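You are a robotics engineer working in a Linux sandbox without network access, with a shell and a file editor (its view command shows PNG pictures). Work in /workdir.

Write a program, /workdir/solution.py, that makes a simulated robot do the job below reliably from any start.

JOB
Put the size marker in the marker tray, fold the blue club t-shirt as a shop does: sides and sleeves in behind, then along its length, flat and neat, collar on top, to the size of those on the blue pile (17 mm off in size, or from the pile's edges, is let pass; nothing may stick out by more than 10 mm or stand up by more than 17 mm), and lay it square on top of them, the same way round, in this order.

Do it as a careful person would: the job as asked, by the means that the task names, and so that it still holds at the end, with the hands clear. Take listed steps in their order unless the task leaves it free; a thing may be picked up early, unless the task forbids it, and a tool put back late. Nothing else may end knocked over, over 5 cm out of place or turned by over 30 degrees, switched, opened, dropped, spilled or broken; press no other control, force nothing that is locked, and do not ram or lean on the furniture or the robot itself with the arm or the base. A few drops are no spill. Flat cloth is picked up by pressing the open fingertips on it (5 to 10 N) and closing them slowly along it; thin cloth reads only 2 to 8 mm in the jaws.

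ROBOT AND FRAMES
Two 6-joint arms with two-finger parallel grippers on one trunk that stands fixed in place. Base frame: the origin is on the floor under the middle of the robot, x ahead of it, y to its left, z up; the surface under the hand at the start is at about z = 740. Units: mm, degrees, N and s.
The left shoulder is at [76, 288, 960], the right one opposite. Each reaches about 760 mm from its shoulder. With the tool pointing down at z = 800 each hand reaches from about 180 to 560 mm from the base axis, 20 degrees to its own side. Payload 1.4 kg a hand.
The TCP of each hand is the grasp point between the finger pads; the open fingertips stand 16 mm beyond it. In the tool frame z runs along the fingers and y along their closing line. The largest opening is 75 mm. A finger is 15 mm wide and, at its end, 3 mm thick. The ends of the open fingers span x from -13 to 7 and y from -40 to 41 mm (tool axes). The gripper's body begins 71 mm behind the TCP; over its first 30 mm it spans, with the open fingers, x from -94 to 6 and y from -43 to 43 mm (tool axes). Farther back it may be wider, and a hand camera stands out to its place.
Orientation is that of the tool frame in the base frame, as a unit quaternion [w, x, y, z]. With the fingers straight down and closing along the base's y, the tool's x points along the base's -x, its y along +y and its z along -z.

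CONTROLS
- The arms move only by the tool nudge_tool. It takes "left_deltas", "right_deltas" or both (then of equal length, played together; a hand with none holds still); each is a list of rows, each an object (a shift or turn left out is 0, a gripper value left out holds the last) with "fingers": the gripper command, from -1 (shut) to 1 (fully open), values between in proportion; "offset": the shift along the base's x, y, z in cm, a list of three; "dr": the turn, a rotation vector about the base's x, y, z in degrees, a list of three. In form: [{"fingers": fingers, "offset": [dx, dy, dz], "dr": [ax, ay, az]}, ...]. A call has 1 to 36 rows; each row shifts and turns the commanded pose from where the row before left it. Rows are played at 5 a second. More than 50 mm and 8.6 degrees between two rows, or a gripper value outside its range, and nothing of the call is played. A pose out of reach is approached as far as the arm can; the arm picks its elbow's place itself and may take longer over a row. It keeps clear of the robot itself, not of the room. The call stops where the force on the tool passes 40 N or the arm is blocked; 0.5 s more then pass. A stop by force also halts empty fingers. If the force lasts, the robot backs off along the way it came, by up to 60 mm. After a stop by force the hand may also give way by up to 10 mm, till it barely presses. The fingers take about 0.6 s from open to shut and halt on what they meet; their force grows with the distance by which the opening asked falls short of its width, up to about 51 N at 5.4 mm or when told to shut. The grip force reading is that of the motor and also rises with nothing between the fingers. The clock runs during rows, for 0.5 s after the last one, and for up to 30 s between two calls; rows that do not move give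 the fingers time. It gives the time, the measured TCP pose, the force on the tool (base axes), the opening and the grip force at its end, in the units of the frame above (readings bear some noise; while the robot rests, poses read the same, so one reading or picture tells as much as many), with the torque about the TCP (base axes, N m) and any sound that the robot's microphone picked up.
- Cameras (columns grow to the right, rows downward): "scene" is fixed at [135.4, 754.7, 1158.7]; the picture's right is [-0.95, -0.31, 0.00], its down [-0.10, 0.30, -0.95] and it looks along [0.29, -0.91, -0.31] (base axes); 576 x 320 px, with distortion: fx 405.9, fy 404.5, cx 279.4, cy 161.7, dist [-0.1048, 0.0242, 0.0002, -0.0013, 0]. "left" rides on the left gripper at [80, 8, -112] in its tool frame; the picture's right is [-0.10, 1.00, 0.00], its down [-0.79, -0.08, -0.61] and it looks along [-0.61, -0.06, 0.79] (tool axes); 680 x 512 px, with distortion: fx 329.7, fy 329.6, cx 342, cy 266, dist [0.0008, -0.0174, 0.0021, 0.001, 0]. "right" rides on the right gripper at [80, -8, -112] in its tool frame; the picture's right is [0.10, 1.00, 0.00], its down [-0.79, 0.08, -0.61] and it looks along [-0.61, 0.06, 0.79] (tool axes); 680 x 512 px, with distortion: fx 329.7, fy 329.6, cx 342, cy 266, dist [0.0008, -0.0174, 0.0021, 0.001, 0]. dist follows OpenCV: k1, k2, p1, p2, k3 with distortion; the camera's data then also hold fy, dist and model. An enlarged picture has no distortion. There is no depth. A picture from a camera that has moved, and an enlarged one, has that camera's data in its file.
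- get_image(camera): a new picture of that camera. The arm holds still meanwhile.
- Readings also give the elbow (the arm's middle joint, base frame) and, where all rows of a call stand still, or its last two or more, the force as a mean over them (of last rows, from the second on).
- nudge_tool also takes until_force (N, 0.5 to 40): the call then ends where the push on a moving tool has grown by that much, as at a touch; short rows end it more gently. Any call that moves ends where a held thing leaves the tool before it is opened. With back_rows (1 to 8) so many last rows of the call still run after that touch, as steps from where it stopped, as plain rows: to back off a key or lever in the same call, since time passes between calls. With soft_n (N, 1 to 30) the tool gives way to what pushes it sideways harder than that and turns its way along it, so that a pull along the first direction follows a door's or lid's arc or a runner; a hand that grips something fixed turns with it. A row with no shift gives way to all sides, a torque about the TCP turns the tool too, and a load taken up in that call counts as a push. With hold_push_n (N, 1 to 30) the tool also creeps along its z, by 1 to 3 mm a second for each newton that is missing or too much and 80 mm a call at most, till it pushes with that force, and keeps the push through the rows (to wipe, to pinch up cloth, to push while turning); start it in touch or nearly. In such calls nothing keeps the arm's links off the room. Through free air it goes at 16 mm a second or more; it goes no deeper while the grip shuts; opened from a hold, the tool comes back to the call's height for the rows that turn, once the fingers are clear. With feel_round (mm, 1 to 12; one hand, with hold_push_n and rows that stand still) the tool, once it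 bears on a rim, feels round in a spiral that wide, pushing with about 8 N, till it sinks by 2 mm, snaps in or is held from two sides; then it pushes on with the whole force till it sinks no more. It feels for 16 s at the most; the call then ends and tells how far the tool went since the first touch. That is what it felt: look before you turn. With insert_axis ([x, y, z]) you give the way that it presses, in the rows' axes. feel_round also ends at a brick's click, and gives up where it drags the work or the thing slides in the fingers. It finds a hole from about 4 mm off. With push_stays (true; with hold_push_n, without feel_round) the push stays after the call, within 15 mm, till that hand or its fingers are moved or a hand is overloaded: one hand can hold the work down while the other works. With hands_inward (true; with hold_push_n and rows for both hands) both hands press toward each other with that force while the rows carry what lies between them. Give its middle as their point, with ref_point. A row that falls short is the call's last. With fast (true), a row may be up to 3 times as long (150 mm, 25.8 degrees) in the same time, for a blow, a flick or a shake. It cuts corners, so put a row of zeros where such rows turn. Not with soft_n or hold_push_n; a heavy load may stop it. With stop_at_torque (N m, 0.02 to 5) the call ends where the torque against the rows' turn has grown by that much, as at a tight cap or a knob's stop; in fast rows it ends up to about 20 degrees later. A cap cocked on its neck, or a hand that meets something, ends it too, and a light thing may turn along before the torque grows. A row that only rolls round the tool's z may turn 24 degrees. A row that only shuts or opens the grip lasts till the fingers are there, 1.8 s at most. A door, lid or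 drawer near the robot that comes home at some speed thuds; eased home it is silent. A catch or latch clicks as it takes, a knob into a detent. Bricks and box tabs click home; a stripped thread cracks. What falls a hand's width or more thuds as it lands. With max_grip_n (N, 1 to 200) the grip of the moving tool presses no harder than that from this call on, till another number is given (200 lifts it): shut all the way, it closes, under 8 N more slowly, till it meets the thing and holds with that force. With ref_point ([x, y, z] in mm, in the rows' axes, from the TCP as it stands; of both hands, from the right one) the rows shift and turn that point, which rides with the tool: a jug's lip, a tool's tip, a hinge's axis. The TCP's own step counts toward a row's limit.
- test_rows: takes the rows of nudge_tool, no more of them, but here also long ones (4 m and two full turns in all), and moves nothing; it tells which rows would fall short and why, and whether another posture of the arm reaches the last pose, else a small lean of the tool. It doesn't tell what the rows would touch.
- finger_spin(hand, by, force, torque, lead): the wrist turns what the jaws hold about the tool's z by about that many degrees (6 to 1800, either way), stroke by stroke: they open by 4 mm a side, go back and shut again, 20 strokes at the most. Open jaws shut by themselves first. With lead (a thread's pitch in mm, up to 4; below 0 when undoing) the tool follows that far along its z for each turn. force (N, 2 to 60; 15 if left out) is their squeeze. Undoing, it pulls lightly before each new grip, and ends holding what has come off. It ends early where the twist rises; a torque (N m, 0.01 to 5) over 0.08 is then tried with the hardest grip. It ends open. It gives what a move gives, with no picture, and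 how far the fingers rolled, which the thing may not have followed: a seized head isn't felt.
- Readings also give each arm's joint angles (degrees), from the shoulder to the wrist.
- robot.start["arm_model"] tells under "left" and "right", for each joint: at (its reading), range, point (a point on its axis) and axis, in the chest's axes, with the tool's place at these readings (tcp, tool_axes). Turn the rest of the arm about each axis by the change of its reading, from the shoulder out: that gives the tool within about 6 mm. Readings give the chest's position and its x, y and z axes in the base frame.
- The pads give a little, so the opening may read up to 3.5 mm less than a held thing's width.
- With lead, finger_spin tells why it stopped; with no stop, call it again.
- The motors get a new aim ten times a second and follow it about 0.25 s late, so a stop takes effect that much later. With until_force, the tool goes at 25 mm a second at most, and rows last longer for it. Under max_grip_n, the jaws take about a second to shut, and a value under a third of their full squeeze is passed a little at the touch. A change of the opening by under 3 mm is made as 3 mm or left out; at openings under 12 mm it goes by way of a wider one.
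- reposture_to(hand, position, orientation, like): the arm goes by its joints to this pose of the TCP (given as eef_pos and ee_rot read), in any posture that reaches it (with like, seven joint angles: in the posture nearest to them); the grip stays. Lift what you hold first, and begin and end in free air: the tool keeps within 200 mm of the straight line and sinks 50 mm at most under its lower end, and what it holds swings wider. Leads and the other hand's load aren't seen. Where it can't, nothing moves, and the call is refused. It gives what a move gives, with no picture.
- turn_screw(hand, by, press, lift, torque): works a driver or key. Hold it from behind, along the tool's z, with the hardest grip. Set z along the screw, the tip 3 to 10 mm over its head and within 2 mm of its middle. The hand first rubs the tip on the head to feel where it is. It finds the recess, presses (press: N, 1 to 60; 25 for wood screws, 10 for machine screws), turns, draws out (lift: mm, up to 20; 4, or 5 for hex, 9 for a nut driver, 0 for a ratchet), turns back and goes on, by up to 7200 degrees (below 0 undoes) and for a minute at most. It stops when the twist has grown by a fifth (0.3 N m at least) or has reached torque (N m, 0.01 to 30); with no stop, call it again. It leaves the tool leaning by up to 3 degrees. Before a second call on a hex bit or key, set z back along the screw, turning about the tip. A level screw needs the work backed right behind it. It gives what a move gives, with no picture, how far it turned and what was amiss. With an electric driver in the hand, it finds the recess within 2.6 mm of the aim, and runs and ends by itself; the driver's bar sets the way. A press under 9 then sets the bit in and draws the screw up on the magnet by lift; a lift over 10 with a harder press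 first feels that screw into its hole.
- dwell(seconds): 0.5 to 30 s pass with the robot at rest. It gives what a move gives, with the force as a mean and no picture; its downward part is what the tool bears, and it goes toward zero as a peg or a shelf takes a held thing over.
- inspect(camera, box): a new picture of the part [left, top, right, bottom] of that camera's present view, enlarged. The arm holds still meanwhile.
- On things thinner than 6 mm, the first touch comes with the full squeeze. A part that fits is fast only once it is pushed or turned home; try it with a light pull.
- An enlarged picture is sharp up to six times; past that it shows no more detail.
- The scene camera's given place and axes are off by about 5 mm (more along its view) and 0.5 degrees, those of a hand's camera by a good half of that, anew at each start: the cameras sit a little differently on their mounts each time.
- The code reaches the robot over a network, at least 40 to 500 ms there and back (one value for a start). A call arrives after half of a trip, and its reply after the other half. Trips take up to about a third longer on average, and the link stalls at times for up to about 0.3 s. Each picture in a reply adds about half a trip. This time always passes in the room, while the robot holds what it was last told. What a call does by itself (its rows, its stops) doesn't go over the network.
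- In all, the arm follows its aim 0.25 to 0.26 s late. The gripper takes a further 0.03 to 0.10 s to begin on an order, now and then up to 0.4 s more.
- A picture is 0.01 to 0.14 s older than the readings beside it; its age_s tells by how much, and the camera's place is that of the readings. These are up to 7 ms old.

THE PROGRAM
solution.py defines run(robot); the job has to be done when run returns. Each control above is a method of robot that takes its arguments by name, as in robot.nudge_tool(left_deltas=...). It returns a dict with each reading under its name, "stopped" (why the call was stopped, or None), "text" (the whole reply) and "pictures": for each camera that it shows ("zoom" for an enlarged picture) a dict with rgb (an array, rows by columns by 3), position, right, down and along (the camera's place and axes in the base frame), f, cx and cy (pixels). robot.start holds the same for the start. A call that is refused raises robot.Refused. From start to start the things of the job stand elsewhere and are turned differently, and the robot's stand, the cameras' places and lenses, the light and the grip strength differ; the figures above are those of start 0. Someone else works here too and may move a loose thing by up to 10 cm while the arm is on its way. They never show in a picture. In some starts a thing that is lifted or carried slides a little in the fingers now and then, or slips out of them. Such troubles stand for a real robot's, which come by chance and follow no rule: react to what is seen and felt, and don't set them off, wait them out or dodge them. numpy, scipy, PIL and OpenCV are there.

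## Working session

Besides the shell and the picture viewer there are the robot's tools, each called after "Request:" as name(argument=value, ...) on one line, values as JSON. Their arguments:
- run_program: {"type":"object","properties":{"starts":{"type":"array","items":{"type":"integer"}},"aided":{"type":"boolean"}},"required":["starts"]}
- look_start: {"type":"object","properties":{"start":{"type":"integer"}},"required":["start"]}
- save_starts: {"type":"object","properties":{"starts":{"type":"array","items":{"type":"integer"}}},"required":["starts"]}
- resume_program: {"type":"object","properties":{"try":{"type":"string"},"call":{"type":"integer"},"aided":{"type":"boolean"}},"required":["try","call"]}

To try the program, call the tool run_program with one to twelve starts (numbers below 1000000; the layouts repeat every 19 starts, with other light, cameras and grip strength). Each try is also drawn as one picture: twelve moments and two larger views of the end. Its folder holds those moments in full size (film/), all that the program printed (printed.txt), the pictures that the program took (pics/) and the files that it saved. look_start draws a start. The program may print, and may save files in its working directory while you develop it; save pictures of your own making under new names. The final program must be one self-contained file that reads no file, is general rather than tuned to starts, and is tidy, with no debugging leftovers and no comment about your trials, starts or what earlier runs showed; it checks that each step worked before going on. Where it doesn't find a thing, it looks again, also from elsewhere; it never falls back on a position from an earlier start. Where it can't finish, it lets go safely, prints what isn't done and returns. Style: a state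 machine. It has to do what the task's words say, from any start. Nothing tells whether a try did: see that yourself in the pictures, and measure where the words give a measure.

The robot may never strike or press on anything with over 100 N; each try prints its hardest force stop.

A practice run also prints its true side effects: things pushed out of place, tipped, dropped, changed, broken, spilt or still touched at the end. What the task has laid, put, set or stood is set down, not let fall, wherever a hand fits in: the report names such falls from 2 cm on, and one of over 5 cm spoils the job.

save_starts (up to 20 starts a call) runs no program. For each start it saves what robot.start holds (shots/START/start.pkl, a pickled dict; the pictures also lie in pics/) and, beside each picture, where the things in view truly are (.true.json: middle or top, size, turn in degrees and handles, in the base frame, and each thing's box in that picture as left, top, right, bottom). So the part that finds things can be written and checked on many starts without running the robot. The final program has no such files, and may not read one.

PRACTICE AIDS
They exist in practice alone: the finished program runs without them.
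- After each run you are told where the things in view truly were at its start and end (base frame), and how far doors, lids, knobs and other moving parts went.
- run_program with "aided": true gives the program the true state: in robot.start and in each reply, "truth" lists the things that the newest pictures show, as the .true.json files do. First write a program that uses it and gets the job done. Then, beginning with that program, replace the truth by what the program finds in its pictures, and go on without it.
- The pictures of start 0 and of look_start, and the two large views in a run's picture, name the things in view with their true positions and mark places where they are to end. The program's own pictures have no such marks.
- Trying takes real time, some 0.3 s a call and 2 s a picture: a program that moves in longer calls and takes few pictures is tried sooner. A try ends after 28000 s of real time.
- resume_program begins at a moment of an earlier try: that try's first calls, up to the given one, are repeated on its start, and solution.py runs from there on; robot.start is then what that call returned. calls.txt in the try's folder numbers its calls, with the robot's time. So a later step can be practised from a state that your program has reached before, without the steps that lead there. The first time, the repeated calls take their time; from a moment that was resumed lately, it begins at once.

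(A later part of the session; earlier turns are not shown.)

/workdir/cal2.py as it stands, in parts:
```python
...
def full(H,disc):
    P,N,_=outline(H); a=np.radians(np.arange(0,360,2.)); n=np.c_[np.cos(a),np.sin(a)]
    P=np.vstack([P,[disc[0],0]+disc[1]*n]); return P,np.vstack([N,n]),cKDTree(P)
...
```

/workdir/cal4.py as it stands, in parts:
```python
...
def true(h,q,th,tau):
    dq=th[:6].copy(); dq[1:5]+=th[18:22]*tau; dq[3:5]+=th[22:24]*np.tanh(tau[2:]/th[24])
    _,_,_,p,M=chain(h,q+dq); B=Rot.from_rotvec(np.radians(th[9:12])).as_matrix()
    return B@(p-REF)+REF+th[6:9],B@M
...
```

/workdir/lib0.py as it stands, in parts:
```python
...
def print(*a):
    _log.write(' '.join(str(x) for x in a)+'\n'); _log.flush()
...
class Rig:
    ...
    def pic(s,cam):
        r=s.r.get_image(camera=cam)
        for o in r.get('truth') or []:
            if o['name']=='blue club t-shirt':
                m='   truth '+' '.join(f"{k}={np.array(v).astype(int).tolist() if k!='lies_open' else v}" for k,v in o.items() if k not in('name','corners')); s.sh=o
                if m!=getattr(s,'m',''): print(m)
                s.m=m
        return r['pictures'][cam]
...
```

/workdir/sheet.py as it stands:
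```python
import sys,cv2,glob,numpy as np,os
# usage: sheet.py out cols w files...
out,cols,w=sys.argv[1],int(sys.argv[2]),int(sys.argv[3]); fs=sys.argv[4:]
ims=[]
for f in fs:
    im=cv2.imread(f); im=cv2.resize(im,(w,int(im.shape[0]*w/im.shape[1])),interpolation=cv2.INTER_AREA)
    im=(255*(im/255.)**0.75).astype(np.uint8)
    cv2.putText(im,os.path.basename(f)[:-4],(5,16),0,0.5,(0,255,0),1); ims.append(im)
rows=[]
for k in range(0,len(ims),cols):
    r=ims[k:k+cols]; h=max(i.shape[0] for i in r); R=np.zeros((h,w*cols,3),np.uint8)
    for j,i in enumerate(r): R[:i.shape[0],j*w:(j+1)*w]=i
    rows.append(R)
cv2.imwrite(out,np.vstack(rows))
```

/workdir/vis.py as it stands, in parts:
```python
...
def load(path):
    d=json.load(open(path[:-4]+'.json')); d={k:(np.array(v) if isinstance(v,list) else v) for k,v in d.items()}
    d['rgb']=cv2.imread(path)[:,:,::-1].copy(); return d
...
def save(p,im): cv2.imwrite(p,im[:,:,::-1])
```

View /workdir/tmp/a.png

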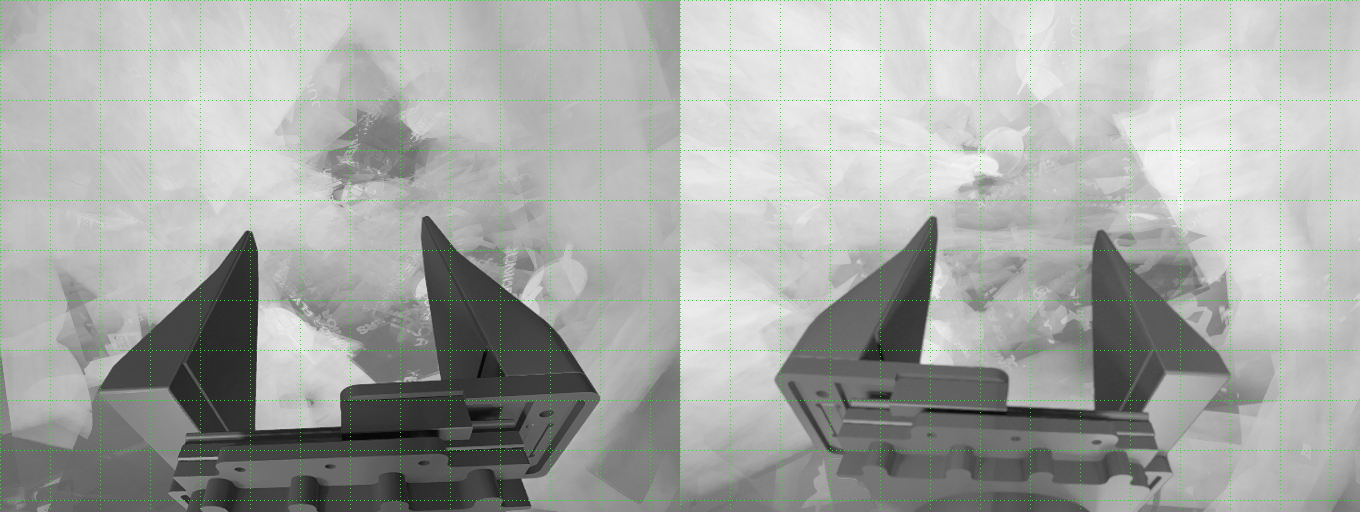

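```bash
cd /workdir; cat > core.py <<'E'
from collections import namedtuple

import cv2
import numpy as np
from scipy.ndimage import map_coordinates
from scipy.spatial import cKDTree
from scipy.spatial.transform import Rotation

UP = np.array([0.0, 0.0, 1.0])
HANDS = ("left", "right")
TABLE_Z = 740.0
CLOTH_Z = 743.0

# Half the outline of the shirt lying flat, as (along from the hem, across from the middle), and its printed disc.
HALF_OUTLINE = np.array([(0, 0), (0, 166.5), (264, 166.6), (248.6, 203.7), (339.4, 260.9), (350.5, 252.9),
                         (383.2, 197.3), (407, 153.1), (429.4, 96.9), (440.9, 68.2), (453.3, 54.2),
                         (442.1, 36.1), (436.9, 0)])
OUTLINE = np.vstack([HALF_OUTLINE, (HALF_OUTLINE * [1, -1])[-2:0:-1]])
DISC_ALONG, DISC_RADIUS = 309.8, 42.3
SHIRT_LENGTH = HALF_OUTLINE[:, 0].max()


class Trouble(Exception):
    """A step that could not be done."""


# ---------------------------------------------------------------- geometry

Pose = namedtuple("Pose", "tip axes")  # the point between the fingertips, and the tool's axes as columns
TIP = np.array([-2.0, 0.0, 16.0])      # that point in the tool frame


def cross(a, b):
    return np.array([a[1] * b[2] - a[2] * b[1], a[2] * b[0] - a[0] * b[2], a[0] * b[1] - a[1] * b[0]])


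def turn(degrees):
    return cv2.Rodrigues(np.radians(np.asarray(degrees, float)))[0]


def turn_between(first, second):
    return np.degrees(Rotation.from_matrix(second @ first.T).as_rotvec())


def toward(degrees):
    return np.array([np.cos(np.radians(degrees)), np.sin(np.radians(degrees)), 0.0])


def bearing(vector):
    return np.degrees(np.arctan2(vector[1], vector[0]))


def wrapped(degrees):
    return (degrees + 180) % 360 - 180


def tool_axes(facing, lean=0.0, heading=0.0):
    """Fingers down and closing across `facing`, then leant so that they point out toward `heading`."""
    return turn(lean * toward(heading - 90)) @ turn(facing * UP) @ np.diag([-1.0, 1.0, -1.0])


def blend(first, second, share):
    return Pose(first.tip + share * (second.tip - first.tip),
                turn(share * turn_between(first.axes, second.axes)) @ first.axes)


class Frame(namedtuple("Frame", "x y yaw")):
    """A place and a heading on the table."""

    def at(self, along, across, z=CLOTH_Z):
        return np.array([self.x, self.y, z]) + along * toward(self.yaw) + across * toward(self.yaw + 90)

    def moved(self, along, across=0.0, yaw=0.0):
        return Frame(*self.at(along, across)[:2], self.yaw + yaw)

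    def local(self, points):
        return (np.asarray(points)[..., :2] - [self.x, self.y]) @ turn(self.yaw * UP)[:2, :2]

    def world(self, points):
        return np.asarray(points) @ turn(self.yaw * UP)[:2, :2].T + [self.x, self.y]


# ---------------------------------------------------------------- the arms

class Arm:
    """Kinematics of one arm, with a model of how its true pose differs from its readings."""

    UPPER, FORE, WRIST, HAND, SIDE, ELBOW_BEND = 264.0, 252.24, 74.0, 166.3, 44.0, 13.76
    LIMITS = np.array([(-88, 118), (5, 158), (-88, 88), (2, 178), (-118, 118)])
    SAG, PLAY = np.array([0.04, -0.02, 0.37, 0.65]), np.array([0.0, 0.0, 0.12, 0.15])
    PIVOT = np.array([400.0, 0.0, 800.0])
    # Errors: six joint zeros, shift and turn of the mount, shift and turn of the hand camera.
    USUAL = np.array([0, 0, 0, 0, 0, 0, 4, 0, 4, 0, -1.1, 0, 0, 0, 0, 0, 0, 0.0])
    SPREAD = np.array([0.4, 0.7, 1, 4, 2.5, 3, 12, 5, 5, 0.35, 0.5, 0.35, 2.8, 2, 4, 0.3, 0.3, 0.2])
    # Balls that cover the gripper and its camera: x, y, z in the tool frame, radius.
    BALLS = np.array([(80, 0, -112, 20), (40, 0, -125, 12), (-8, 28, -82, 20), (-8, -28, -82, 20),
                      (-80, 28, -86, 18), (-80, -28, -86, 18), (-44, 28, -86, 18), (-44, -28, -86, 18),
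                      (-80, 0, -86, 18), (-45, 0, -50, 22), (-18, 0, -25, 18), (-3, 0, 6, 10)], float)

    def __init__(self, base):
        self.base = np.array(base, float)
        self.errors = self.USUAL.copy()

    def chain(self, joints):
        """Shoulder, elbow, both wrist points, the arm plane's normal, the wrist's yaw axis and the tool's pose."""
        swing, shoulder, elbow, pitch, yaw, roll = np.radians(joints)
        out = np.array([np.cos(swing), np.sin(swing), 0.0])
        normal = cross(UP, out)
        upper, fore, link = (np.sin(a) * out + np.cos(a) * UP for a in (
            shoulder, shoulder + np.pi - elbow - np.radians(self.ELBOW_BEND), shoulder + np.pi - elbow + pitch))
        points = self.base + np.cumsum([20 * out, self.UPPER * upper, self.FORE * fore, self.WRIST * link], axis=0)
        pivot = cross(normal, link)
        z = np.sin(yaw) * link - np.cos(yaw) * normal
        x = np.cos(roll) * pivot + np.sin(roll) * cross(z, pivot)
        axes = np.array([x, cross(z, x), z]).T
        return points, normal, pivot, Pose(points[3] + self.HAND * z + self.SIDE * x + axes @ TIP, axes)

    def joints(self, pose):
        """Joint angles for a pose as read, and the degrees to spare at the tightest joint."""
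        x, _, z = pose.axes.T
        wrist = pose.tip - pose.axes @ TIP - self.HAND * z - self.SIDE * x - self.base
        swing = np.arctan2(wrist[1], wrist[0])
        out = np.array([np.cos(swing), np.sin(swing), 0.0])
        normal = cross(UP, out)
        dip = np.arctan2(-z[2], z @ out)
        link = np.cos(dip) * out - np.sin(dip) * UP
        radius, height = (wrist - self.WRIST * link) @ out - 20, wrist[2] - self.WRIST * link[2]
        wanted = np.hypot(radius, height)
        span = np.clip(wanted, 30, self.UPPER + self.FORE - 0.01)
        elbow = np.degrees(np.arccos((self.UPPER ** 2 + self.FORE ** 2 - span ** 2) / (2 * self.UPPER * self.FORE)))
        shoulder = np.degrees(np.arctan2(radius, height)
                              - np.arccos((self.UPPER ** 2 + span ** 2 - self.FORE ** 2) / (2 * self.UPPER * span)))
        elbow -= self.ELBOW_BEND
        pivot = cross(normal, link)
        joints = np.array([np.degrees(swing), shoulder, elbow, np.degrees(dip) - shoulder + elbow - 90,
                           90 + np.degrees(np.arcsin(np.clip(z @ normal, -1, 1))),
                           np.degrees(np.arctan2(cross(pivot, x) @ z, pivot @ x))])
        spare = np.minimum(joints[1:] - self.LIMITS[:, 0], self.LIMITS[:, 1] - joints[1:]).min()
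        return joints, spare - abs(wanted - span)

    def droop(self, joints):
        """Degrees by which the joints give under the arm's own weight."""
        points, normal, pivot, pose = self.chain(joints)
        centres = np.vstack([(points[:3] + points[1:]) / 2, points[3] + 50 * pose.axes[:, 2]])
        weights = np.array([1.4, 1.0, 0.47, 1.2]) * 9.81e-3
        torques = np.array([cross(weights[i:] @ (centres[i:] - points[i]), -UP) @ axis
                            for i, axis in enumerate((normal, -normal, normal, -pivot))])
        return np.r_[0, self.SAG * torques + self.PLAY * np.tanh(torques / 0.1), 0]

    def placed(self, bent_joints, errors):
        pose, mount = self.chain(bent_joints + errors[:6])[3], turn(errors[9:12])
        return Pose(mount @ (pose.tip - self.PIVOT) + self.PIVOT + errors[6:9], mount @ pose.axes)

    def true_pose(self, reading):
        joints = self.joints(reading)[0]
        return self.placed(joints + self.droop(joints), self.errors)

    def solve(self, pose):
        """Joint readings at which the tool truly has this pose, and the degrees to spare."""
        back = turn(-self.errors[9:12])
        joints, spare = self.joints(Pose(back @ (pose.tip - self.PIVOT - self.errors[6:9]) + self.PIVOT,
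                                         back @ pose.axes))
        joints = joints - self.errors[:6] - self.droop(joints)
        return joints, min(spare, (joints[1:] - self.LIMITS[:, 0]).min(), (self.LIMITS[:, 1] - joints[1:]).min())

    def reading_for(self, pose):
        return self.chain(self.solve(pose)[0])[3]

    def balls(self, pose):
        """Balls (x, y, z, radius) that cover the whole arm."""
        joints = self.joints(pose)[0]
        (shoulder, elbow, knuckle, wrist), _, pivot, _ = self.chain(joints)
        slope = np.radians(joints[1] - joints[2] + 90)
        crank = elbow + 60 * (np.sin(slope) * toward(joints[0]) + np.cos(slope) * UP)
        links = [(shoulder, elbow, 42, 7), (elbow, crank, 50, 2), (crank, knuckle, 38, 7), (knuckle, wrist, 42, 2),
                 (wrist + 45 * pivot, wrist + 70 * pivot, 42, 2), (wrist, wrist + 70 * pose.axes[:, 2], 34, 3)]
        hand = np.c_[pose.tip + (self.BALLS[:, :3] - TIP) @ pose.axes.T, self.BALLS[:, 3]]
        return np.vstack([np.c_[np.linspace(a, b, n), np.full(n, radius)] for a, b, radius, n in links] + [hand])

    def reaching(self, tip, facing, least=0.0, heading=None, spare=6.0):
        """The most upright pose with the fingertips at `tip` that the arm can take."""
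        heading = bearing(tip - self.base) if heading is None else heading
        poses = (Pose(np.array(tip, float), tool_axes(facing, lean, heading)) for lean in np.arange(least, 91, 2.0))
        best = (-np.inf, None)
        for pose in poses:
            margin = self.solve(pose)[1]
            if margin >= spare:
                return pose
            best = max(best, (margin, pose), key=lambda item: item[0])
        return best[1]


def gap_between(first, second):
    distances = np.linalg.norm(first[:, None, :3] - second[None, :, :3], axis=2)
    return (distances - first[:, None, 3] - second[None, :, 3]).min()


def gap_to_stand(balls):
    """Clearance from the shelf that carries the arms."""
    outside = np.maximum(np.c_[balls[7:, 0] - 170, np.abs(balls[7:, 1]) - 440, balls[7:, 2] - 850], 0)
    return (np.linalg.norm(outside, axis=1) - balls[7:, 3]).min()


# ---------------------------------------------------------------- pictures

class View:
    """A picture with the true pose of its camera."""

    def __init__(self, picture, hidden=None):
        self.rgb = np.asarray(picture["rgb"])
        self.centre = np.array(picture["position"], float)
        self.axes = Rotation.from_matrix(np.c_[picture["right"], picture["down"], picture["along"]]).as_matrix()
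        self.lens = np.array([[picture["f"], 0, picture["cx"]], [0, picture.get("fy", picture["f"]), picture["cy"]],
                              [0, 0, 1]], float)
        self.distortion = np.array(picture.get("dist", np.zeros(5)), float)
        smooth = cv2.GaussianBlur(self.rgb.astype(np.float32), (0, 0), 0.8)
        self.red = smooth[..., 0]
        self.blueness = (smooth[..., 2] - self.red) / (smooth[..., 2] + self.red + 12)
        self.clear = np.ones(self.red.shape, np.uint8)
        for points in hidden or []:
            cv2.fillConvexPoly(self.clear, cv2.convexHull(self.project(points, np.inf).astype(np.int32)), 0)
        self.clear = cv2.erode(self.clear, np.ones((17, 17), np.uint8))

    def project(self, points, widest=2.2):
        x, y, z = np.moveaxis((np.asarray(points, float) - self.centre) @ self.axes, -1, 0)
        x, y = x / np.maximum(z, 1), y / np.maximum(z, 1)
        square = np.minimum(x * x + y * y, 2.2)
        outside = (z <= 1) | (x * x + y * y > widest)
        k1, k2, p1, p2, k3 = self.distortion
        radial = 1 + square * (k1 + square * (k2 + square * k3))
        x, y = (x * radial + 2 * p1 * x * y + p2 * (square + 2 * x * x),
                y * radial + 2 * p2 * x * y + p1 * (square + 2 * y * y))
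        pixels = np.stack([x, y], -1) * np.diag(self.lens)[:2] + self.lens[:2, 2]
        pixels[outside] = -1e4
        return pixels

    def rays(self, pixels):
        flat = cv2.undistortPoints(np.asarray(pixels, float).reshape(-1, 1, 2), self.lens, self.distortion)[:, 0]
        return np.c_[flat, np.ones(len(flat))]

    def on_plane(self, pixels, z):
        return hit_plane(self.centre, self.rays(pixels) @ self.axes.T, z)

    def sample(self, image, points):
        """The values of an image at a grid of points in the room; 0 outside the picture."""
        pixels = self.project(points).astype(np.float32)
        return cv2.remap(image, pixels[..., 0], pixels[..., 1], cv2.INTER_LINEAR)

    def cloth_or_table(self, points):
        """1 where a point shows blue cloth, -1 where it shows wood, 0 where it shows neither."""
        kind = (self.blueness > 0.16).astype(np.float32) - (self.blueness < -0.16)
        return self.sample(kind * self.clear, points)

    def cloth_edges(self):
        """Pixels where blue cloth borders on wood or yellow print, and the directions out of the cloth there."""
        mask = cv2.morphologyEx((self.blueness > 0.1).astype(np.uint8), cv2.MORPH_OPEN, np.ones((3, 3)))
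        contours = [c[:, 0].astype(float) for c in cv2.findContours(mask, cv2.RETR_LIST, cv2.CHAIN_APPROX_NONE)[0]
                    if len(c) >= 60]
        if not contours:
            return np.zeros((0, 2)), np.zeros((0, 2))
        pixels = np.vstack([c[::2] for c in contours])
        normals = np.vstack([(np.roll(c, -3, 0) - np.roll(c, 3, 0))[::2, ::-1] * [-1, 1] for c in contours])
        normals /= np.linalg.norm(normals, axis=1)[:, None] + 1e-9
        across = (pixels[:, None] + np.arange(-5, 5.1, 0.5)[:, None] * normals[:, None])[..., ::-1].transpose(2, 0, 1)
        blueness, red = (map_coordinates(image, across, order=1, mode="nearest") for image in (self.blueness, self.red))
        good = ((blueness[:, 0] > 0.18) & (blueness[:, -1] < -0.14) & (red[:, -1] > 1.4 * red[:, 0])
                & (map_coordinates(self.clear, across, order=0).min(axis=1) > 0))
        outside = np.clip((red - red[:, :1]) / (red[:, -1:] - red[:, :1] + 1e-6), 0, 1).sum(axis=1)
        return (pixels + (5.25 - 0.5 * outside)[:, None] * normals)[good], normals[good]


def hit_plane(centre, directions, z):
    return centre + directions * ((z - centre[2]) / np.minimum(directions[:, 2], -1e-3))[:, None]


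def grid_on(frame, along, across, z):
    """Points of a level grid: rows run along the frame, columns across it."""
    flat = frame.world(np.stack(np.meshgrid(along, across, indexing="ij"), -1))
    return np.dstack([flat, np.full(flat.shape[:2], z)])


def gripper_hulls(opening):
    """Convex parts of the gripper that its own camera sees, in the tool frame."""
    half = opening / 2
    finger = np.array([(4, half, 16), (4, half + 3, 16), (-8, half, 16), (10, half + 24, -66), (10, half, -66),
                       (8, half + 16, -45), (-40, half, -10), (-90, half, -66), (-20, half + 24, -75)])
    body = np.array([(x, y, z) for x in (14, -60) for y in (-46, 46) for z in (-66, -90)], float)
    return [finger, finger * [1, -1, 1], body]


# ---------------------------------------------------------------- the flat shirt as a measure

def outline_points():
    points, normals = [], []
    for start, end in zip(OUTLINE, np.roll(OUTLINE, -1, axis=0)):
        length = np.linalg.norm(end - start)
        shares = np.arange(0.75, length, 1.5) / length
        points.append(start + shares[:, None] * (end - start))
        normals.append(np.tile((end - start)[::-1] * [-1, 1] / length, (len(shares), 1)))
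    ring = np.array([toward(angle)[:2] for angle in range(0, 360, 2)])
    return np.vstack(points + [[DISC_ALONG, 0] + DISC_RADIUS * ring]), np.vstack(normals + [-ring])


EDGE_POINTS, EDGE_NORMALS = outline_points()
EDGE_TREE = cKDTree(EDGE_POINTS)


def match_shirt(views, cell=8.0):
    """Where the flat shirt best explains the blue and the wood in these views, and how much of it does."""
    xs, ys = np.arange(0, 1100, cell), np.arange(-800, 800, cell)
    grid = grid_on(Frame(0, 0, 0), xs, ys, CLOTH_Z)
    seen = np.clip(sum(view.cloth_or_table(grid) for view in views), -1, 1)
    middle, half = np.array([SHIRT_LENGTH / 2, 0]), int(340 / cell)
    best = (-np.inf, None)
    for yaw in range(-180, 180, 5):
        shape = np.zeros((2 * half + 1,) * 2, np.uint8)
        cv2.fillPoly(shape, [np.round(Frame(0, 0, yaw).world(OUTLINE - middle)[:, ::-1] / cell + half).astype(int)], 1)
        kernel = 2.0 * shape - cv2.dilate(shape, cv2.getStructuringElement(cv2.MORPH_ELLIPSE, (11, 11)))
        score = cv2.filter2D(seen, -1, kernel / np.abs(kernel).sum(), borderType=cv2.BORDER_CONSTANT)
        row, column = np.unravel_index(score.argmax(), score.shape)
        if score[row, column] > best[0]:
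            best = (score[row, column], Frame(xs[row], ys[column], yaw).moved(-middle[0]))
    return best[1], best[0]


Fix = namedtuple("Fix", "centre axes weights share")


def fix_camera(view, shirt):
    """The camera's pose in the shirt's frame, from the outline, with weights that tell how well each part is known."""
    pixels, normals = view.cloth_edges()
    if len(pixels) < 150:
        return None
    rays = [view.rays(pixels + step) for step in ((0, 0), (1, 0), (0, 1), normals)]
    start_centre, start_axes = np.r_[shirt.local(view.centre), view.centre[2]], turn(-shirt.yaw * UP) @ view.axes

    def cast(change, directions):
        return hit_plane(start_centre + change[:3], directions @ (turn(change[3:] / 5) @ start_axes).T, CLOTH_Z)[:, :2]

    change = np.zeros(6)
    for reach in (40, 30, 20, 14, 10, 7, 5, 4, 3, 2, 1.5, 1, 1):
        points, beside, below, outward = (cast(change, directions) for directions in rays)
        distance, nearest = EDGE_TREE.query(points)
        normal = EDGE_NORMALS[nearest]
        per_pixel = np.hypot(((beside - points) * normal).sum(1), ((below - points) * normal).sum(1)) + 1e-6
        miss = ((points - EDGE_POINTS[nearest]) * normal).sum(1) / per_pixel
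        far = np.maximum(np.abs(miss), (distance - 2) / per_pixel / 2)
        weight = (distance < 120) * (np.abs(((outward - points) * normal).sum(1)) > 0.7 * per_pixel)
        weight = weight / (1 + (far / reach) ** 2) ** 2
        slopes = np.stack([((cast(change + step, rays[0]) - points) * normal).sum(1) / per_pixel / 0.1
                           for step in 0.1 * np.eye(6)], 1)
        information = slopes.T @ (slopes * weight[:, None])
        damping = np.eye(6) * 3 * (reach / 22) ** 2
        change -= np.linalg.solve(information + damping, slopes.T @ (weight * miss) + damping @ change)
    if (far < 1.5).sum() < 150:
        return None
    doubt = 6 * np.linalg.inv(information + 1e-6 * np.eye(6)) + 0.25 * np.eye(6)
    return Fix(start_centre + change[:3], turn(change[3:] / 5) @ start_axes,
               np.linalg.cholesky(np.linalg.inv(doubt)).T, (far < 1.5).mean())


def least_squares(residuals, start, rounds=6, step=0.01):
    """Gauss-Newton on residuals(x), which gives robustly weighted groups and a plain prior."""
    x = np.array(start, float)
    for done in range(rounds):
        groups, prior = residuals(x)
        size = np.sqrt((groups ** 2).mean(axis=1))
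        weight = 1 / np.sqrt(1 + (size / (2 * max(np.median(size), 1))) ** 4)[:, None] if done else 1.0
        now = np.r_[(groups * weight).ravel(), prior]
        slopes = np.stack([(np.r_[(g * weight).ravel(), p] - now) / step
                           for g, p in (residuals(x + d) for d in step * np.eye(len(x)))], 1)
        x -= np.linalg.lstsq(slopes, now, rcond=None)[0]
    return x, np.sqrt((residuals(x)[0] ** 2).mean(axis=1))


# ---------------------------------------------------------------- the robot

class Rig:
    """Moves the hands to true poses and takes pictures with true camera poses."""

    def __init__(self, robot):
        self.robot, self.state = robot, robot.start
        self.arms = {"left": Arm((60, 300, 960)), "right": Arm((60, -300, 960))}

    def reading(self, hand):
        w, x, y, z = self.state[hand + "_ee_rot"]
        axes = Rotation.from_quat([x, y, z, w]).as_matrix()
        return Pose(np.array(self.state[hand + "_eef_pos"], float) + axes @ TIP, axes)

    def pose(self, hand):
        return self.arms[hand].true_pose(self.reading(hand))

    def opening(self, hand):
        return self.state[hand + "_gripper_width"]

    def play(self, rows, **options):
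        """Plays rows for one or both hands; tells whether they all ran."""
        for first in range(0, len(next(iter(rows.values()))), 36):
            self.state = self.robot.nudge_tool(
                **{hand + "_deltas": rows[hand][first:first + 36] for hand in rows}, **options)
            if self.state["stopped"]:
                return False
        return True

    def rows_along(self, ways, step):
        """Rows that take each hand through its list of true poses, side by side."""
        rows = {hand: [] for hand in ways}
        at = {hand: self.pose(hand) for hand in ways}
        read = {hand: self.reading(hand) for hand in ways}
        for goals in zip(*ways.values()):
            goals = dict(zip(ways, goals))
            count = int(max(max(np.linalg.norm(goals[hand].tip - at[hand].tip) / step,
                                np.linalg.norm(turn_between(at[hand].axes, goals[hand].axes)) / 7)
                            for hand in ways)) + 1
            for hand in ways:
                for share in np.arange(1, count + 1) / count:
                    then = self.arms[hand].reading_for(blend(at[hand], goals[hand], share))
                    shift = (then.tip - then.axes @ TIP) - (read[hand].tip - read[hand].axes @ TIP)
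                    twist = turn_between(read[hand].axes, then.axes)
                    cut = min(1.0, 49 / (np.linalg.norm(shift) + 1e-9), 8.5 / (np.linalg.norm(twist) + 1e-9))
                    rows[hand].append({"offset": list(cut * shift / 10), "dr": list(cut * twist)})
                    read[hand] = blend(read[hand], then, cut)
            at = goals
        return rows

    def move(self, ways, step=40.0, openings=None, **options):
        ways = {hand: way if isinstance(way, list) else [way] for hand, way in ways.items()}
        rows = self.rows_along(ways, step)
        for hand, opening in (openings or {}).items():
            rows[hand][0]["fingers"] = finger_command(opening)
        return self.play(rows, **options)

    def settle(self, goals, within=1.5):
        for _ in range(3):
            off = {hand: goal for hand, goal in goals.items() if np.linalg.norm(goal.tip - self.pose(hand).tip) > within}
            if not off:
                return
            self.move(off)

    def look(self, camera):
        picture = self.robot.get_image(camera=camera)["pictures"][camera]
        return View(picture) if camera == "scene" else self.hand_view(camera, picture)

    def hand_view(self, hand, picture):
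        reading, arm = self.reading(hand), self.arms[hand]
        view = View(picture, [reading.tip + (hull - TIP) @ reading.axes.T for hull in gripper_hulls(self.opening(hand))])
        joints = arm.joints(reading)[0]
        view.hand, view.joints = hand, joints + arm.droop(joints)
        view.mount = reading.axes.T @ (view.centre - reading.tip), reading.axes.T @ view.axes
        view.centre, view.axes = self.camera(view, arm.errors)
        return view

    def camera(self, view, errors):
        pose = self.arms[view.hand].placed(view.joints, errors)
        return pose.tip + pose.axes @ (view.mount[0] + errors[12:15]), pose.axes @ turn(errors[15:18]) @ view.mount[1]

    def calibrate(self, sightings, shirt):
        """Fits both arms' errors and the shirt's place to (view, fix) pairs; gives the place and each pair's misfit."""
        usual, spread = np.tile(Arm.USUAL, 2), np.tile(Arm.SPREAD, 2)

        def residuals(x):
            frame, errors = Frame(*x[:3]), dict(zip(HANDS, x[3:].reshape(2, -1)))
            back, groups = turn(-frame.yaw * UP), []
            for view, fix in sightings:
                centre, axes = self.camera(view, errors[view.hand])
                twist = np.degrees(cv2.Rodrigues(fix.axes @ (back @ axes).T)[0].ravel())
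                groups.append(fix.weights @ np.r_[fix.centre - np.r_[frame.local(centre), centre[2]], 5 * twist])
            return np.array(groups), (x[3:] - usual) / spread

        x, misfit = least_squares(residuals, np.r_[shirt, self.arms["left"].errors, self.arms["right"].errors])
        for hand, errors in zip(HANDS, x[3:].reshape(2, -1)):
            self.arms[hand].errors = errors
        return Frame(*x[:3]), misfit


def finger_command(opening):
    return float(np.clip(opening / 37.5 - 1, -1, 1))
E
cat > t5.py <<'E'
from core import *
import pickle,json,time
np.set_printoptions(precision=1,suppress=True,linewidth=160)
class R: pass
def shot(i):
    r=R(); r.start=pickle.load(open(f'shots/{i}/start.pkl','rb')); return Rig(r)
def tr(i,name):
    for c in['scene','left','right']:
        for o in json.load(open(f'shots/{i}/pics/000_{c}.true.json'))['things']:
            if o['name']==name: return o
def shirt_truth(sh):
    c=np.array(sh['own_corners'])[:,:2]; v=(c[0]-c[1])+(c[3]-c[2]); return Frame(*c.mean(0),bearing(v)-90).moved(-173.5)
if __name__=='__main__':
  ims=[]
  for i in range(19):
    g=shot(i); P=g.state['pictures']; vs=[View(P['scene'])]+[g.hand_view(h,P[h]) for h in HANDS]; T=shirt_truth(tr(i,'blue club t-shirt'))
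    t=time.time(); a,s=match_shirt(vs[:1]); b,s2=match_shirt(vs)
    print(i,np.array(T),np.array(a)-T,round(s,2),np.array(b)-T,round(s2,2),round(time.time()-t,2))
    if i<2: ims+=[v.rgb*(v.clear[...,None]*.6+.4) for v in vs[1:]]
  cv2.imwrite('tmp/a.png',np.vstack([np.hstack(ims[:2]),np.hstack(ims[2:])])[...,::-1]*1.5)
E
python3 t5.py
```

```text
0 [273.3 130.4   0.2] [ 20.1 -18.4  -0.2] 0.76 [ 4.1  5.6 -0.2] 0.75 0.33
1 [199.3 140.8   5.3] [-9.  -0.6 -0.3] 0.66 [-1.9 35.2 -5.3] 0.8 0.3
2 [180.3 131.4   0.2] [  1.1 -19.4  -0.2] 0.64 [ 9.1 -3.4 -0.2] 0.82 0.31
3 [253.8 152.3  -7.1] [ -0.8 -21.6  -7.9] 0.39 [11.  23.1 -2.9] 0.76 0.31
4 [283.8  60.7   8.7] [ 2.5 -0.4 -3.7] 0.6 [5.  3.9 1.3] 0.74 0.3
5 [197.5 173.4  -1.4] [ 7.8 -5.4  1.4] 0.63 [24.7  6.4 -3.6] 0.72 0.32
6 [247.8  86.   21.5] [-4.8  4.5 -1.5] 0.64 [2.8 2.3 3.5] 0.76 0.33
7 [246.  115.2   4.2] [0.2 1.1 0.8] 0.67 [-7.8  9.1  0.8] 0.76 0.31
8 [ 207.6 -145.6    8.3] [-17.4   5.8  -3.3] 0.26 [ 6.6 13.8 -3.3] 0.75 0.31
9 [270.2 134.1  -7.5] [-8.  -2.3  2.5] 0.65 [-0.  -2.3  2.5] 0.78 0.33
10 [235.3  49.4   5.5] [-5.1 10.8 -0.5] 0.7 [-5.1 10.8 -0.5] 0.82 0.34
11 [261.1  35.1  20.1] [ -2.  -16.6  -0.1] 0.67 [ 0.  10.2 -5.1] 0.77 0.31
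12 [295.2  79.5   7.5] [-33.   36.8  -2.5] 0.65 [-17.    4.8  -2.5] 0.76 0.31
13 [219.7  49.    4. ] [  2.5 -12.8   1. ] 0.71 [  2.5 -12.8   1. ] 0.81 0.32
14 [301.6  12.9   9.9] [-7.4 15.3 -4.9] 0.53 [-15.4   7.3  -4.9] 0.73 0.3
15 [279.   52.7  11.6] [ 9.8 -4.  -1.6] 0.76 [ 9.8  4.  -1.6] 0.82 0.3
16 [246.  162.6   0.5] [  7.3 -18.6  -0.5] 0.74 [-0.7 -2.6 -0.5] 0.75 0.3
17 [242.2  64.6  11. ] [ -1.4 -15.9  -1. ] 0.72 [-4.  -4.3 -6. ] 0.71 0.34
18 [240.2  79.9   5.1] [-10.   12.3  -0.1] 0.57 [-7.4  0.7  4.9] 0.76 0.33[ WARN:0@6.927] global loadsave.cpp:1063 imwrite_ Unsupported depth image for selected encoder is fallbacked to CV_8U.
```

View /workdir/tmp/a.png

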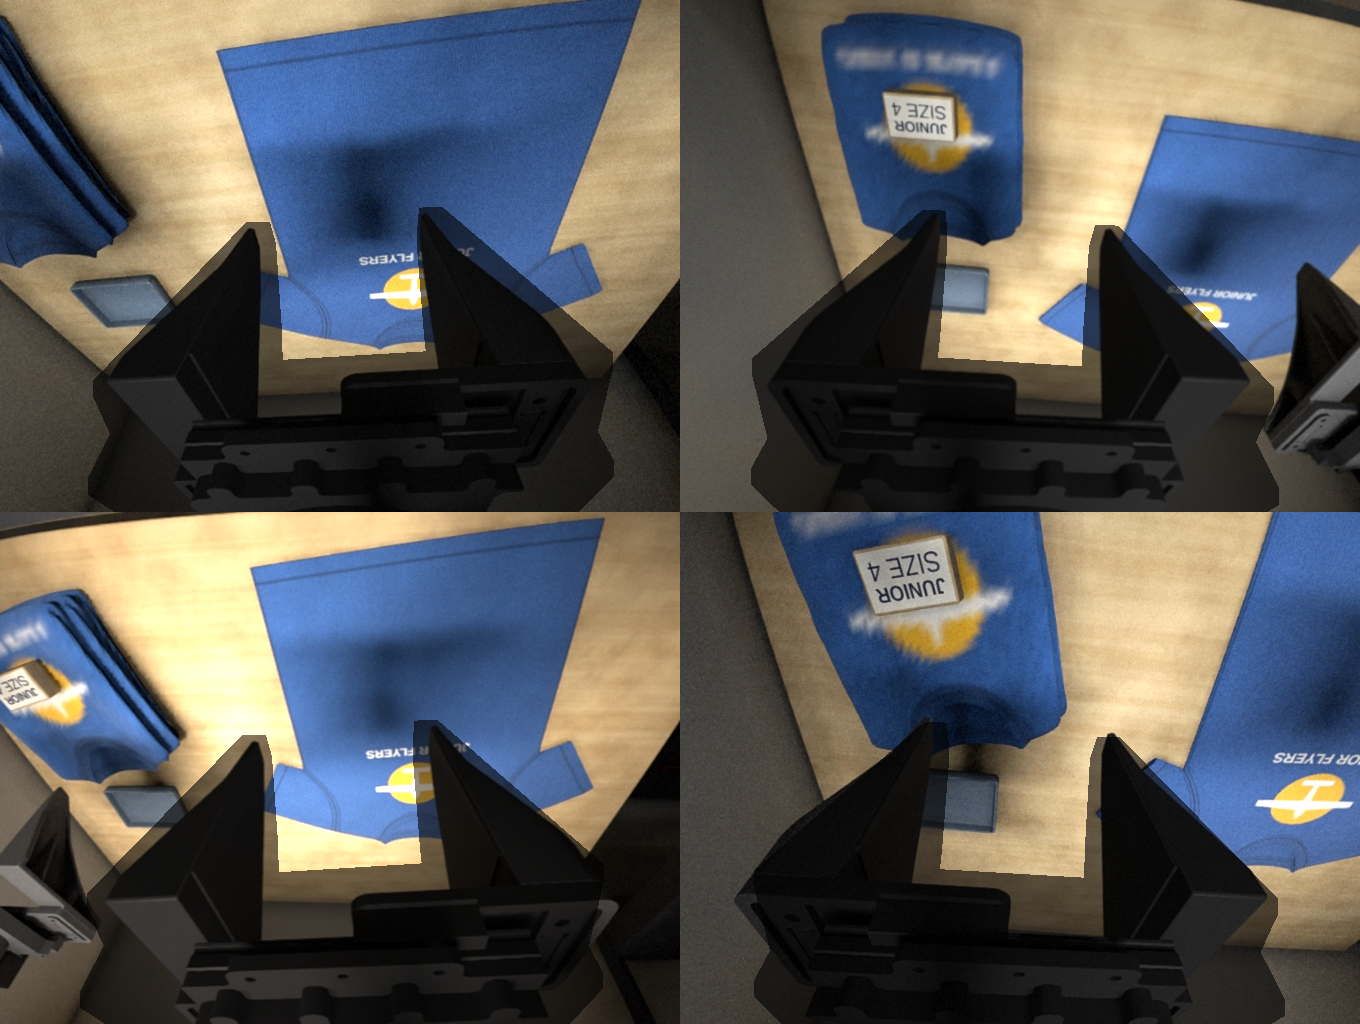

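```bash
cd /workdir; cat > t6.py <<'E'
from core import *
import pickle,vis
runs,H,disc=pickle.load(open('tmp/cal.pkl','rb'))
ims=[]
for run in ('runs/009_start15','runs/009_start0'):
  cal,fr=runs[run]; S=[]
  xs,ys=np.arange(1000,50,-1.5),np.arange(750,-550,-1.5); G=grid_on(Frame(0,0,0),xs,ys,740)
  for r in cal['recs']:
    if r['D'] is None or r['n']<0.7*r['tot'] or r['p'][2]<950: continue
    c=vis.load(r['f']); w=r['rot']; A=Rotation.from_quat(w[1:]+w[:1]).as_matrix()
    v=View(c,[np.array(r['p'])+h@A.T for h in gripper_hulls(75)]); v.centre,v.axes=r['C'],r['M']
    im=v.sample(v.rgb,G).astype(np.float32); im[v.sample(v.clear,G)<1]=np.nan; S.append(im)
  im=np.nan_to_num(np.nanmedian(S,0)); im=(255*(im/255)**.6).astype(np.uint8); ims.append(vis.grid(im,(50,1000),(-550,750),1.5))
vis.save('tmp/a.png',np.hstack(ims))
E
python3 t6.py 2>/dev/null; python3 sheet.py tmp/b.png 3 600 runs/009_start15/pics/{023_left,122_right,130_right,157_right,177_right}.png shots/8/pics/000_{left,scene,right}.png
```

```text
(no output)
```

View /workdir/tmp/a.png

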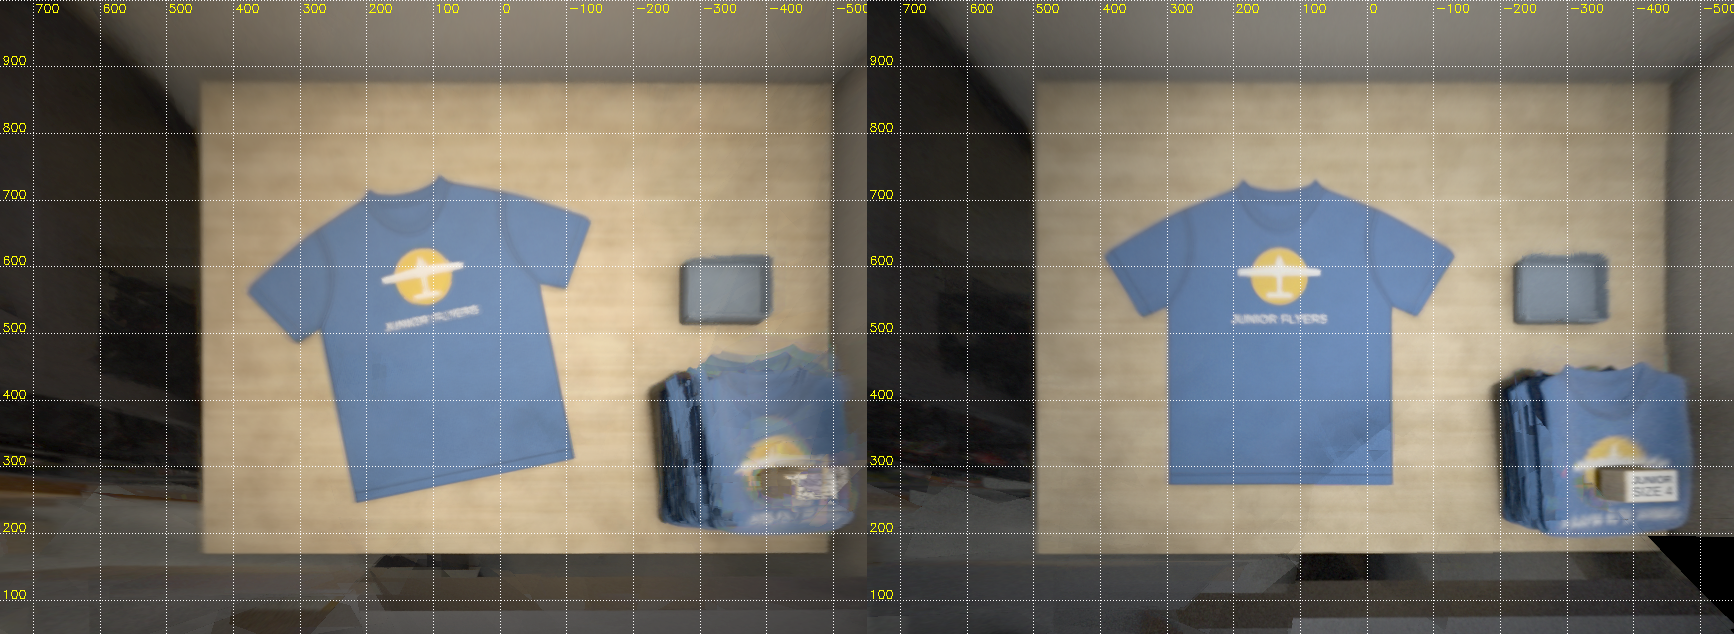

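View /workdir/tmp/b.png

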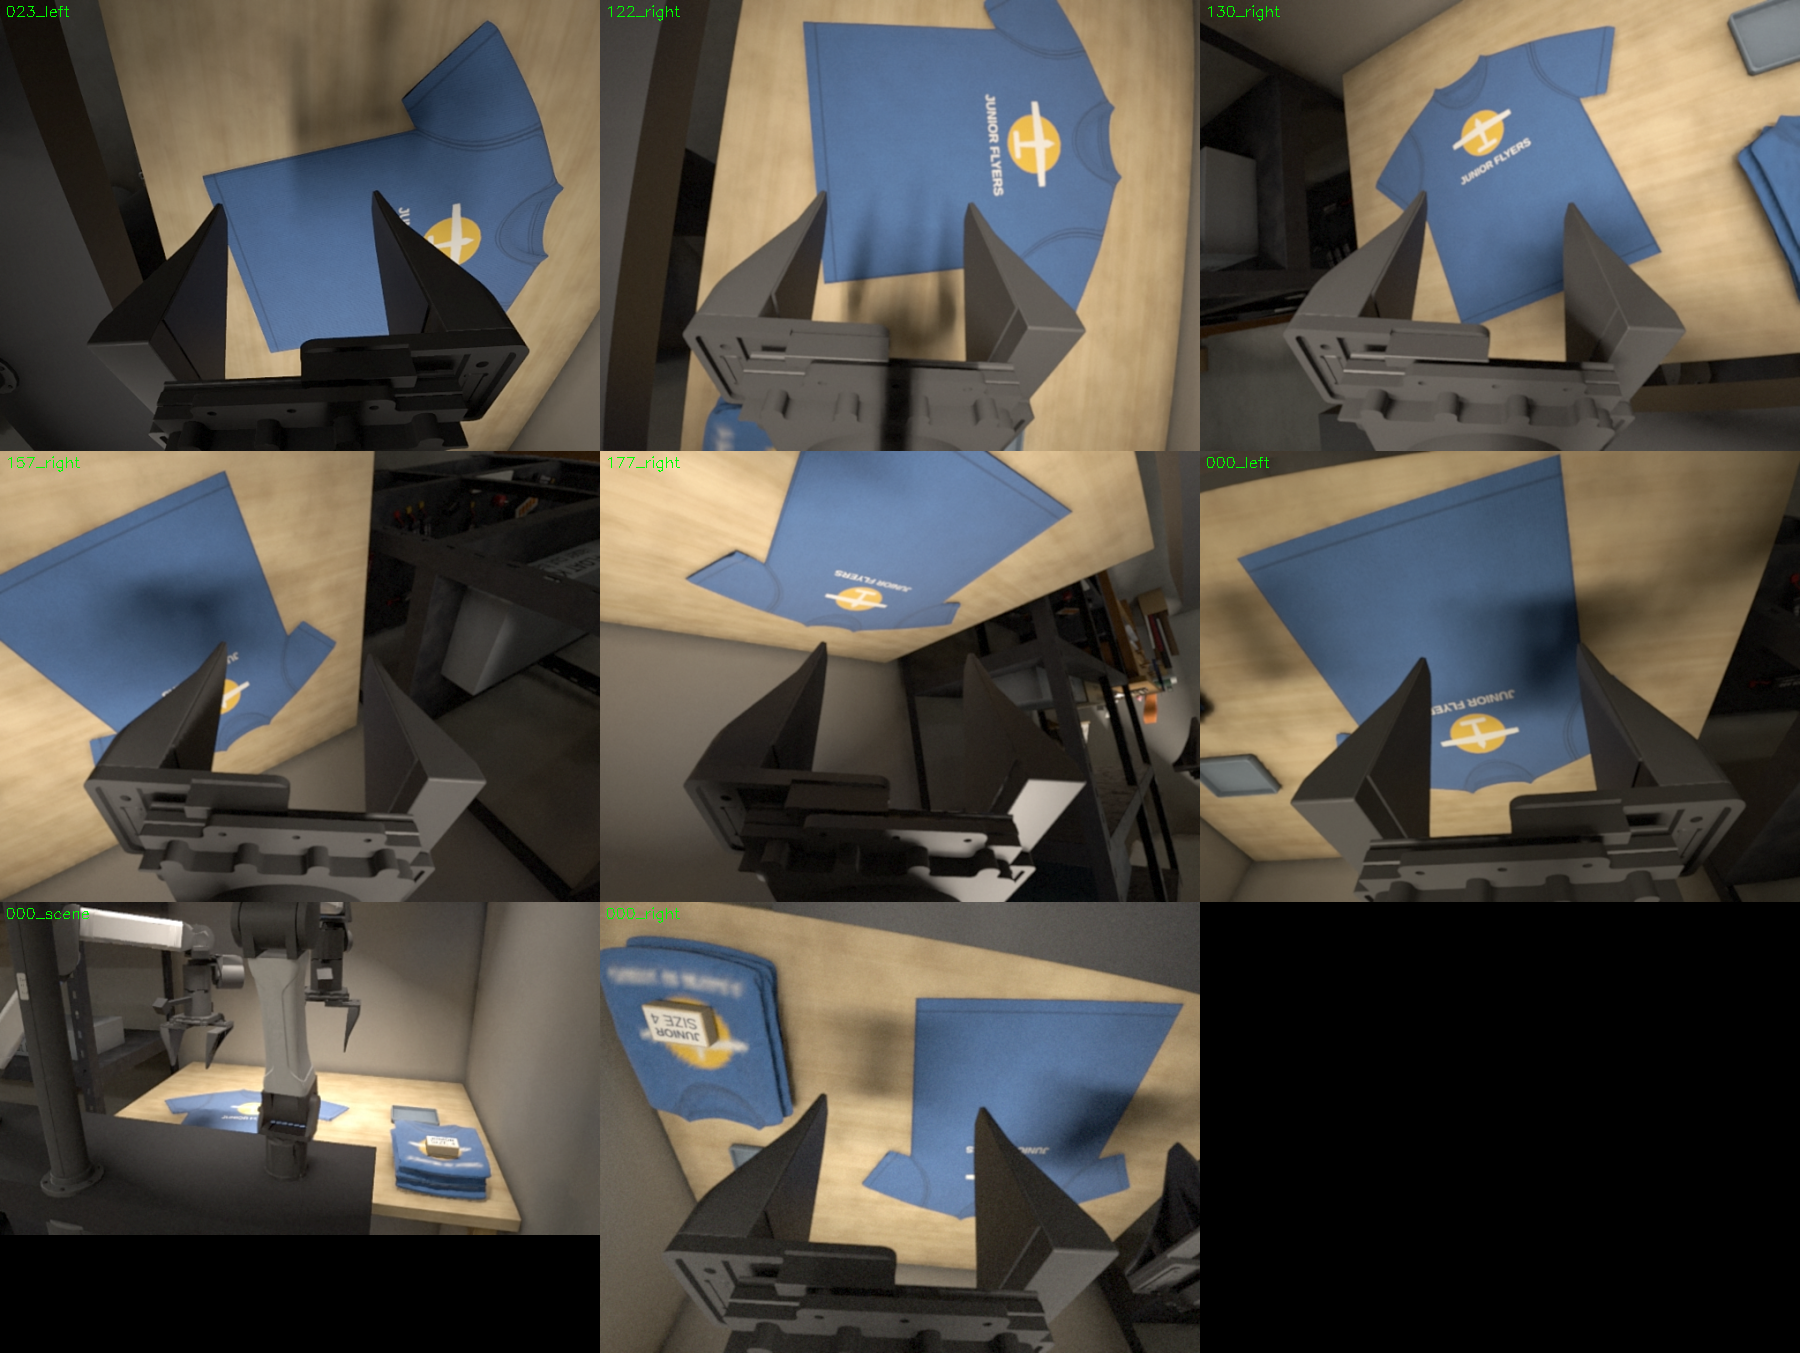

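```bash
cd /workdir
cat > t7.py <<'E'
from t5 import *
rng=np.random.default_rng(0)
def survey_pose(arm,c,back,side,z,spin,lean,tilt):
    b=bearing(c-arm.base); d=np.linalg.norm((c-arm.base)[:2]); r=np.clip(d-back,300,440)
    tip=arm.base*[1,1,0]+r*toward(b)+side*toward(b+90)+z*UP
    p=arm.reaching(tip,b+spin,lean,spare=14)
    return Pose(tip,turn(tilt*toward(b))@p.axes)
def info(g,h,pose,T):
    arm=g.arms[h]; pic=dict(g.state['pictures'][h]); rd=g.reading(h); Rm=pose.axes@rd.axes.T
    for k in('right','down','along'): pic[k]=Rm@pic[k]
    pic['position']=pose.tip+Rm@(pic['position']-rd.tip)
    v=V[h]; v.centre=pic['position']; v.axes=Rotation.from_matrix(np.c_[pic['right'],pic['down'],pic['along']]).as_matrix(); v.joints=arm.joints(pose)[0]
    P=np.c_[T.world(EDGE_POINTS[::4]),np.full(len(EDGE_POINTS[::4]),743)]; N=np.c_[EDGE_NORMALS[::4]@turn(T.yaw*UP)[:2,:2].T,0*P[:,0]]
    u=v.project(P); t=v.project(P+np.cross(N,UP))-u; ok=(u>10).all(1)&(u<[670,500]).all(1); ok[ok]=v.clear[u[ok,1].astype(int),u[ok,0].astype(int)]>0
    L=np.linalg.norm(t,axis=1)[ok]; n=(t[ok]/L[:,None])[:,::-1]*[1,-1]; C,M=v.centre.copy(),v.axes.copy(); J=[]
    for d in np.eye(6):
        v.centre=C+d[:3]; v.axes=turn(d[3:]/5)@M; J.append(((v.project(P[ok],9)-u[ok])*n).sum(1))
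    J=np.array(J).T; H=J.T@(J*(3*L)[:,None]); W=np.linalg.inv(6*np.linalg.inv(H+1e-6*np.eye(6))+.5*np.eye(6))
    e0=arm.USUAL; C,M=g.camera(v,e0); K=[]
    for d in np.eye(18)*.01:
        c,m=g.camera(v,e0+d); K.append(np.r_[c-C,5*turn_between(M,m)]/.01)
    K=np.array(K).T; return K.T@W@K,ok.mean(),(3*L).sum()
if __name__=='__main__':
  g=shot(0); V={h:g.hand_view(h,g.state['pictures'][h]) for h in HANDS}; TS=[shirt_truth(tr(i,'blue club t-shirt')) for i in(2,8,12,14,5)]
  for h in HANDS:
    arm=g.arms[h]; cands=[]
    G=[]
    for k in range(40):
        tip=arm.base*[1,1,0]+rng.uniform(300,620)*toward(rng.uniform(-10,55)*(-1 if h=='left' else 1))+rng.choice([745,800])*UP
        q=arm.joints(arm.reaching(tip,rng.uniform(-60,60)))[0]; G.append(np.array([(arm.placed(q,arm.USUAL+d).tip-arm.placed(q,arm.USUAL).tip)/.01 for d in np.eye(18)*.01]).T)
    G=np.vstack(G)
    while len(cands)<110:
        par=(rng.choice([0,100,200]),rng.choice([-150,-75,0,75,150]),rng.choice([860,920,1000]),rng.choice([-90,-60,0,60,90]),rng.choice([0,20]),rng.choice([-25,0,25]))
        I=[]
        for T in TS:
            c=T.at(226,0); p=survey_pose(arm,c,*par); B=arm.balls(p)
            if arm.solve(p)[1]<10 or gap_to_stand(B)<45 or ((B[:,0]>380)&(B[:,1]+B[:,3]>c[1]+290)).any() or (B[:,1]-B[:,3]).min()<min(c[1]-470,-345): break
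            i,vis,n=info(g,h,p,T)
            if vis<0.4 or n<300: break
            I.append(i)
        else: cands.append((par,np.array(I)))
    P0=np.diag(arm.SPREAD**-2.); cost=lambda S:np.mean([np.sqrt(np.mean(np.sum((G@np.linalg.inv(P0+sum(cands[j][1][t] for j in S)))*G,1))*3) for t in range(len(TS))])
    S=[]
    for k in range(6): S.append(min(range(len(cands)),key=lambda j:cost(S+[j])))
    for k in range(6): S.pop(0); S.append(min(range(len(cands)),key=lambda j:cost(S+[j])))
    print(h,cost(S),[tuple(int(a) for a in cands[j][0]) for j in S])
E
time python3 t7.py
```

```text
left 1.6290368199994372 [(0, 0, 920, 0, 0, -25), (100, 150, 1000, 0, 0, 25), (0, 75, 860, 90, 0, 0), (200, -75, 860, 0, 20, 25), (200, 75, 860, -60, 20, -25), (100, 0, 860, -60, 0, 25)]
right 1.665286682947342 [(0, -150, 860, -60, 20, 25), (200, -150, 860, -60, 20, 0), (100, -75, 860, 60, 20, -25), (200, -75, 860, 60, 0, 25), (100, 150, 920, 0, 20, -25), (200, 75, 920, -90, 20, 25)]
real	0m5.286s
user	0m5.423s
sys	0m0.040s
```

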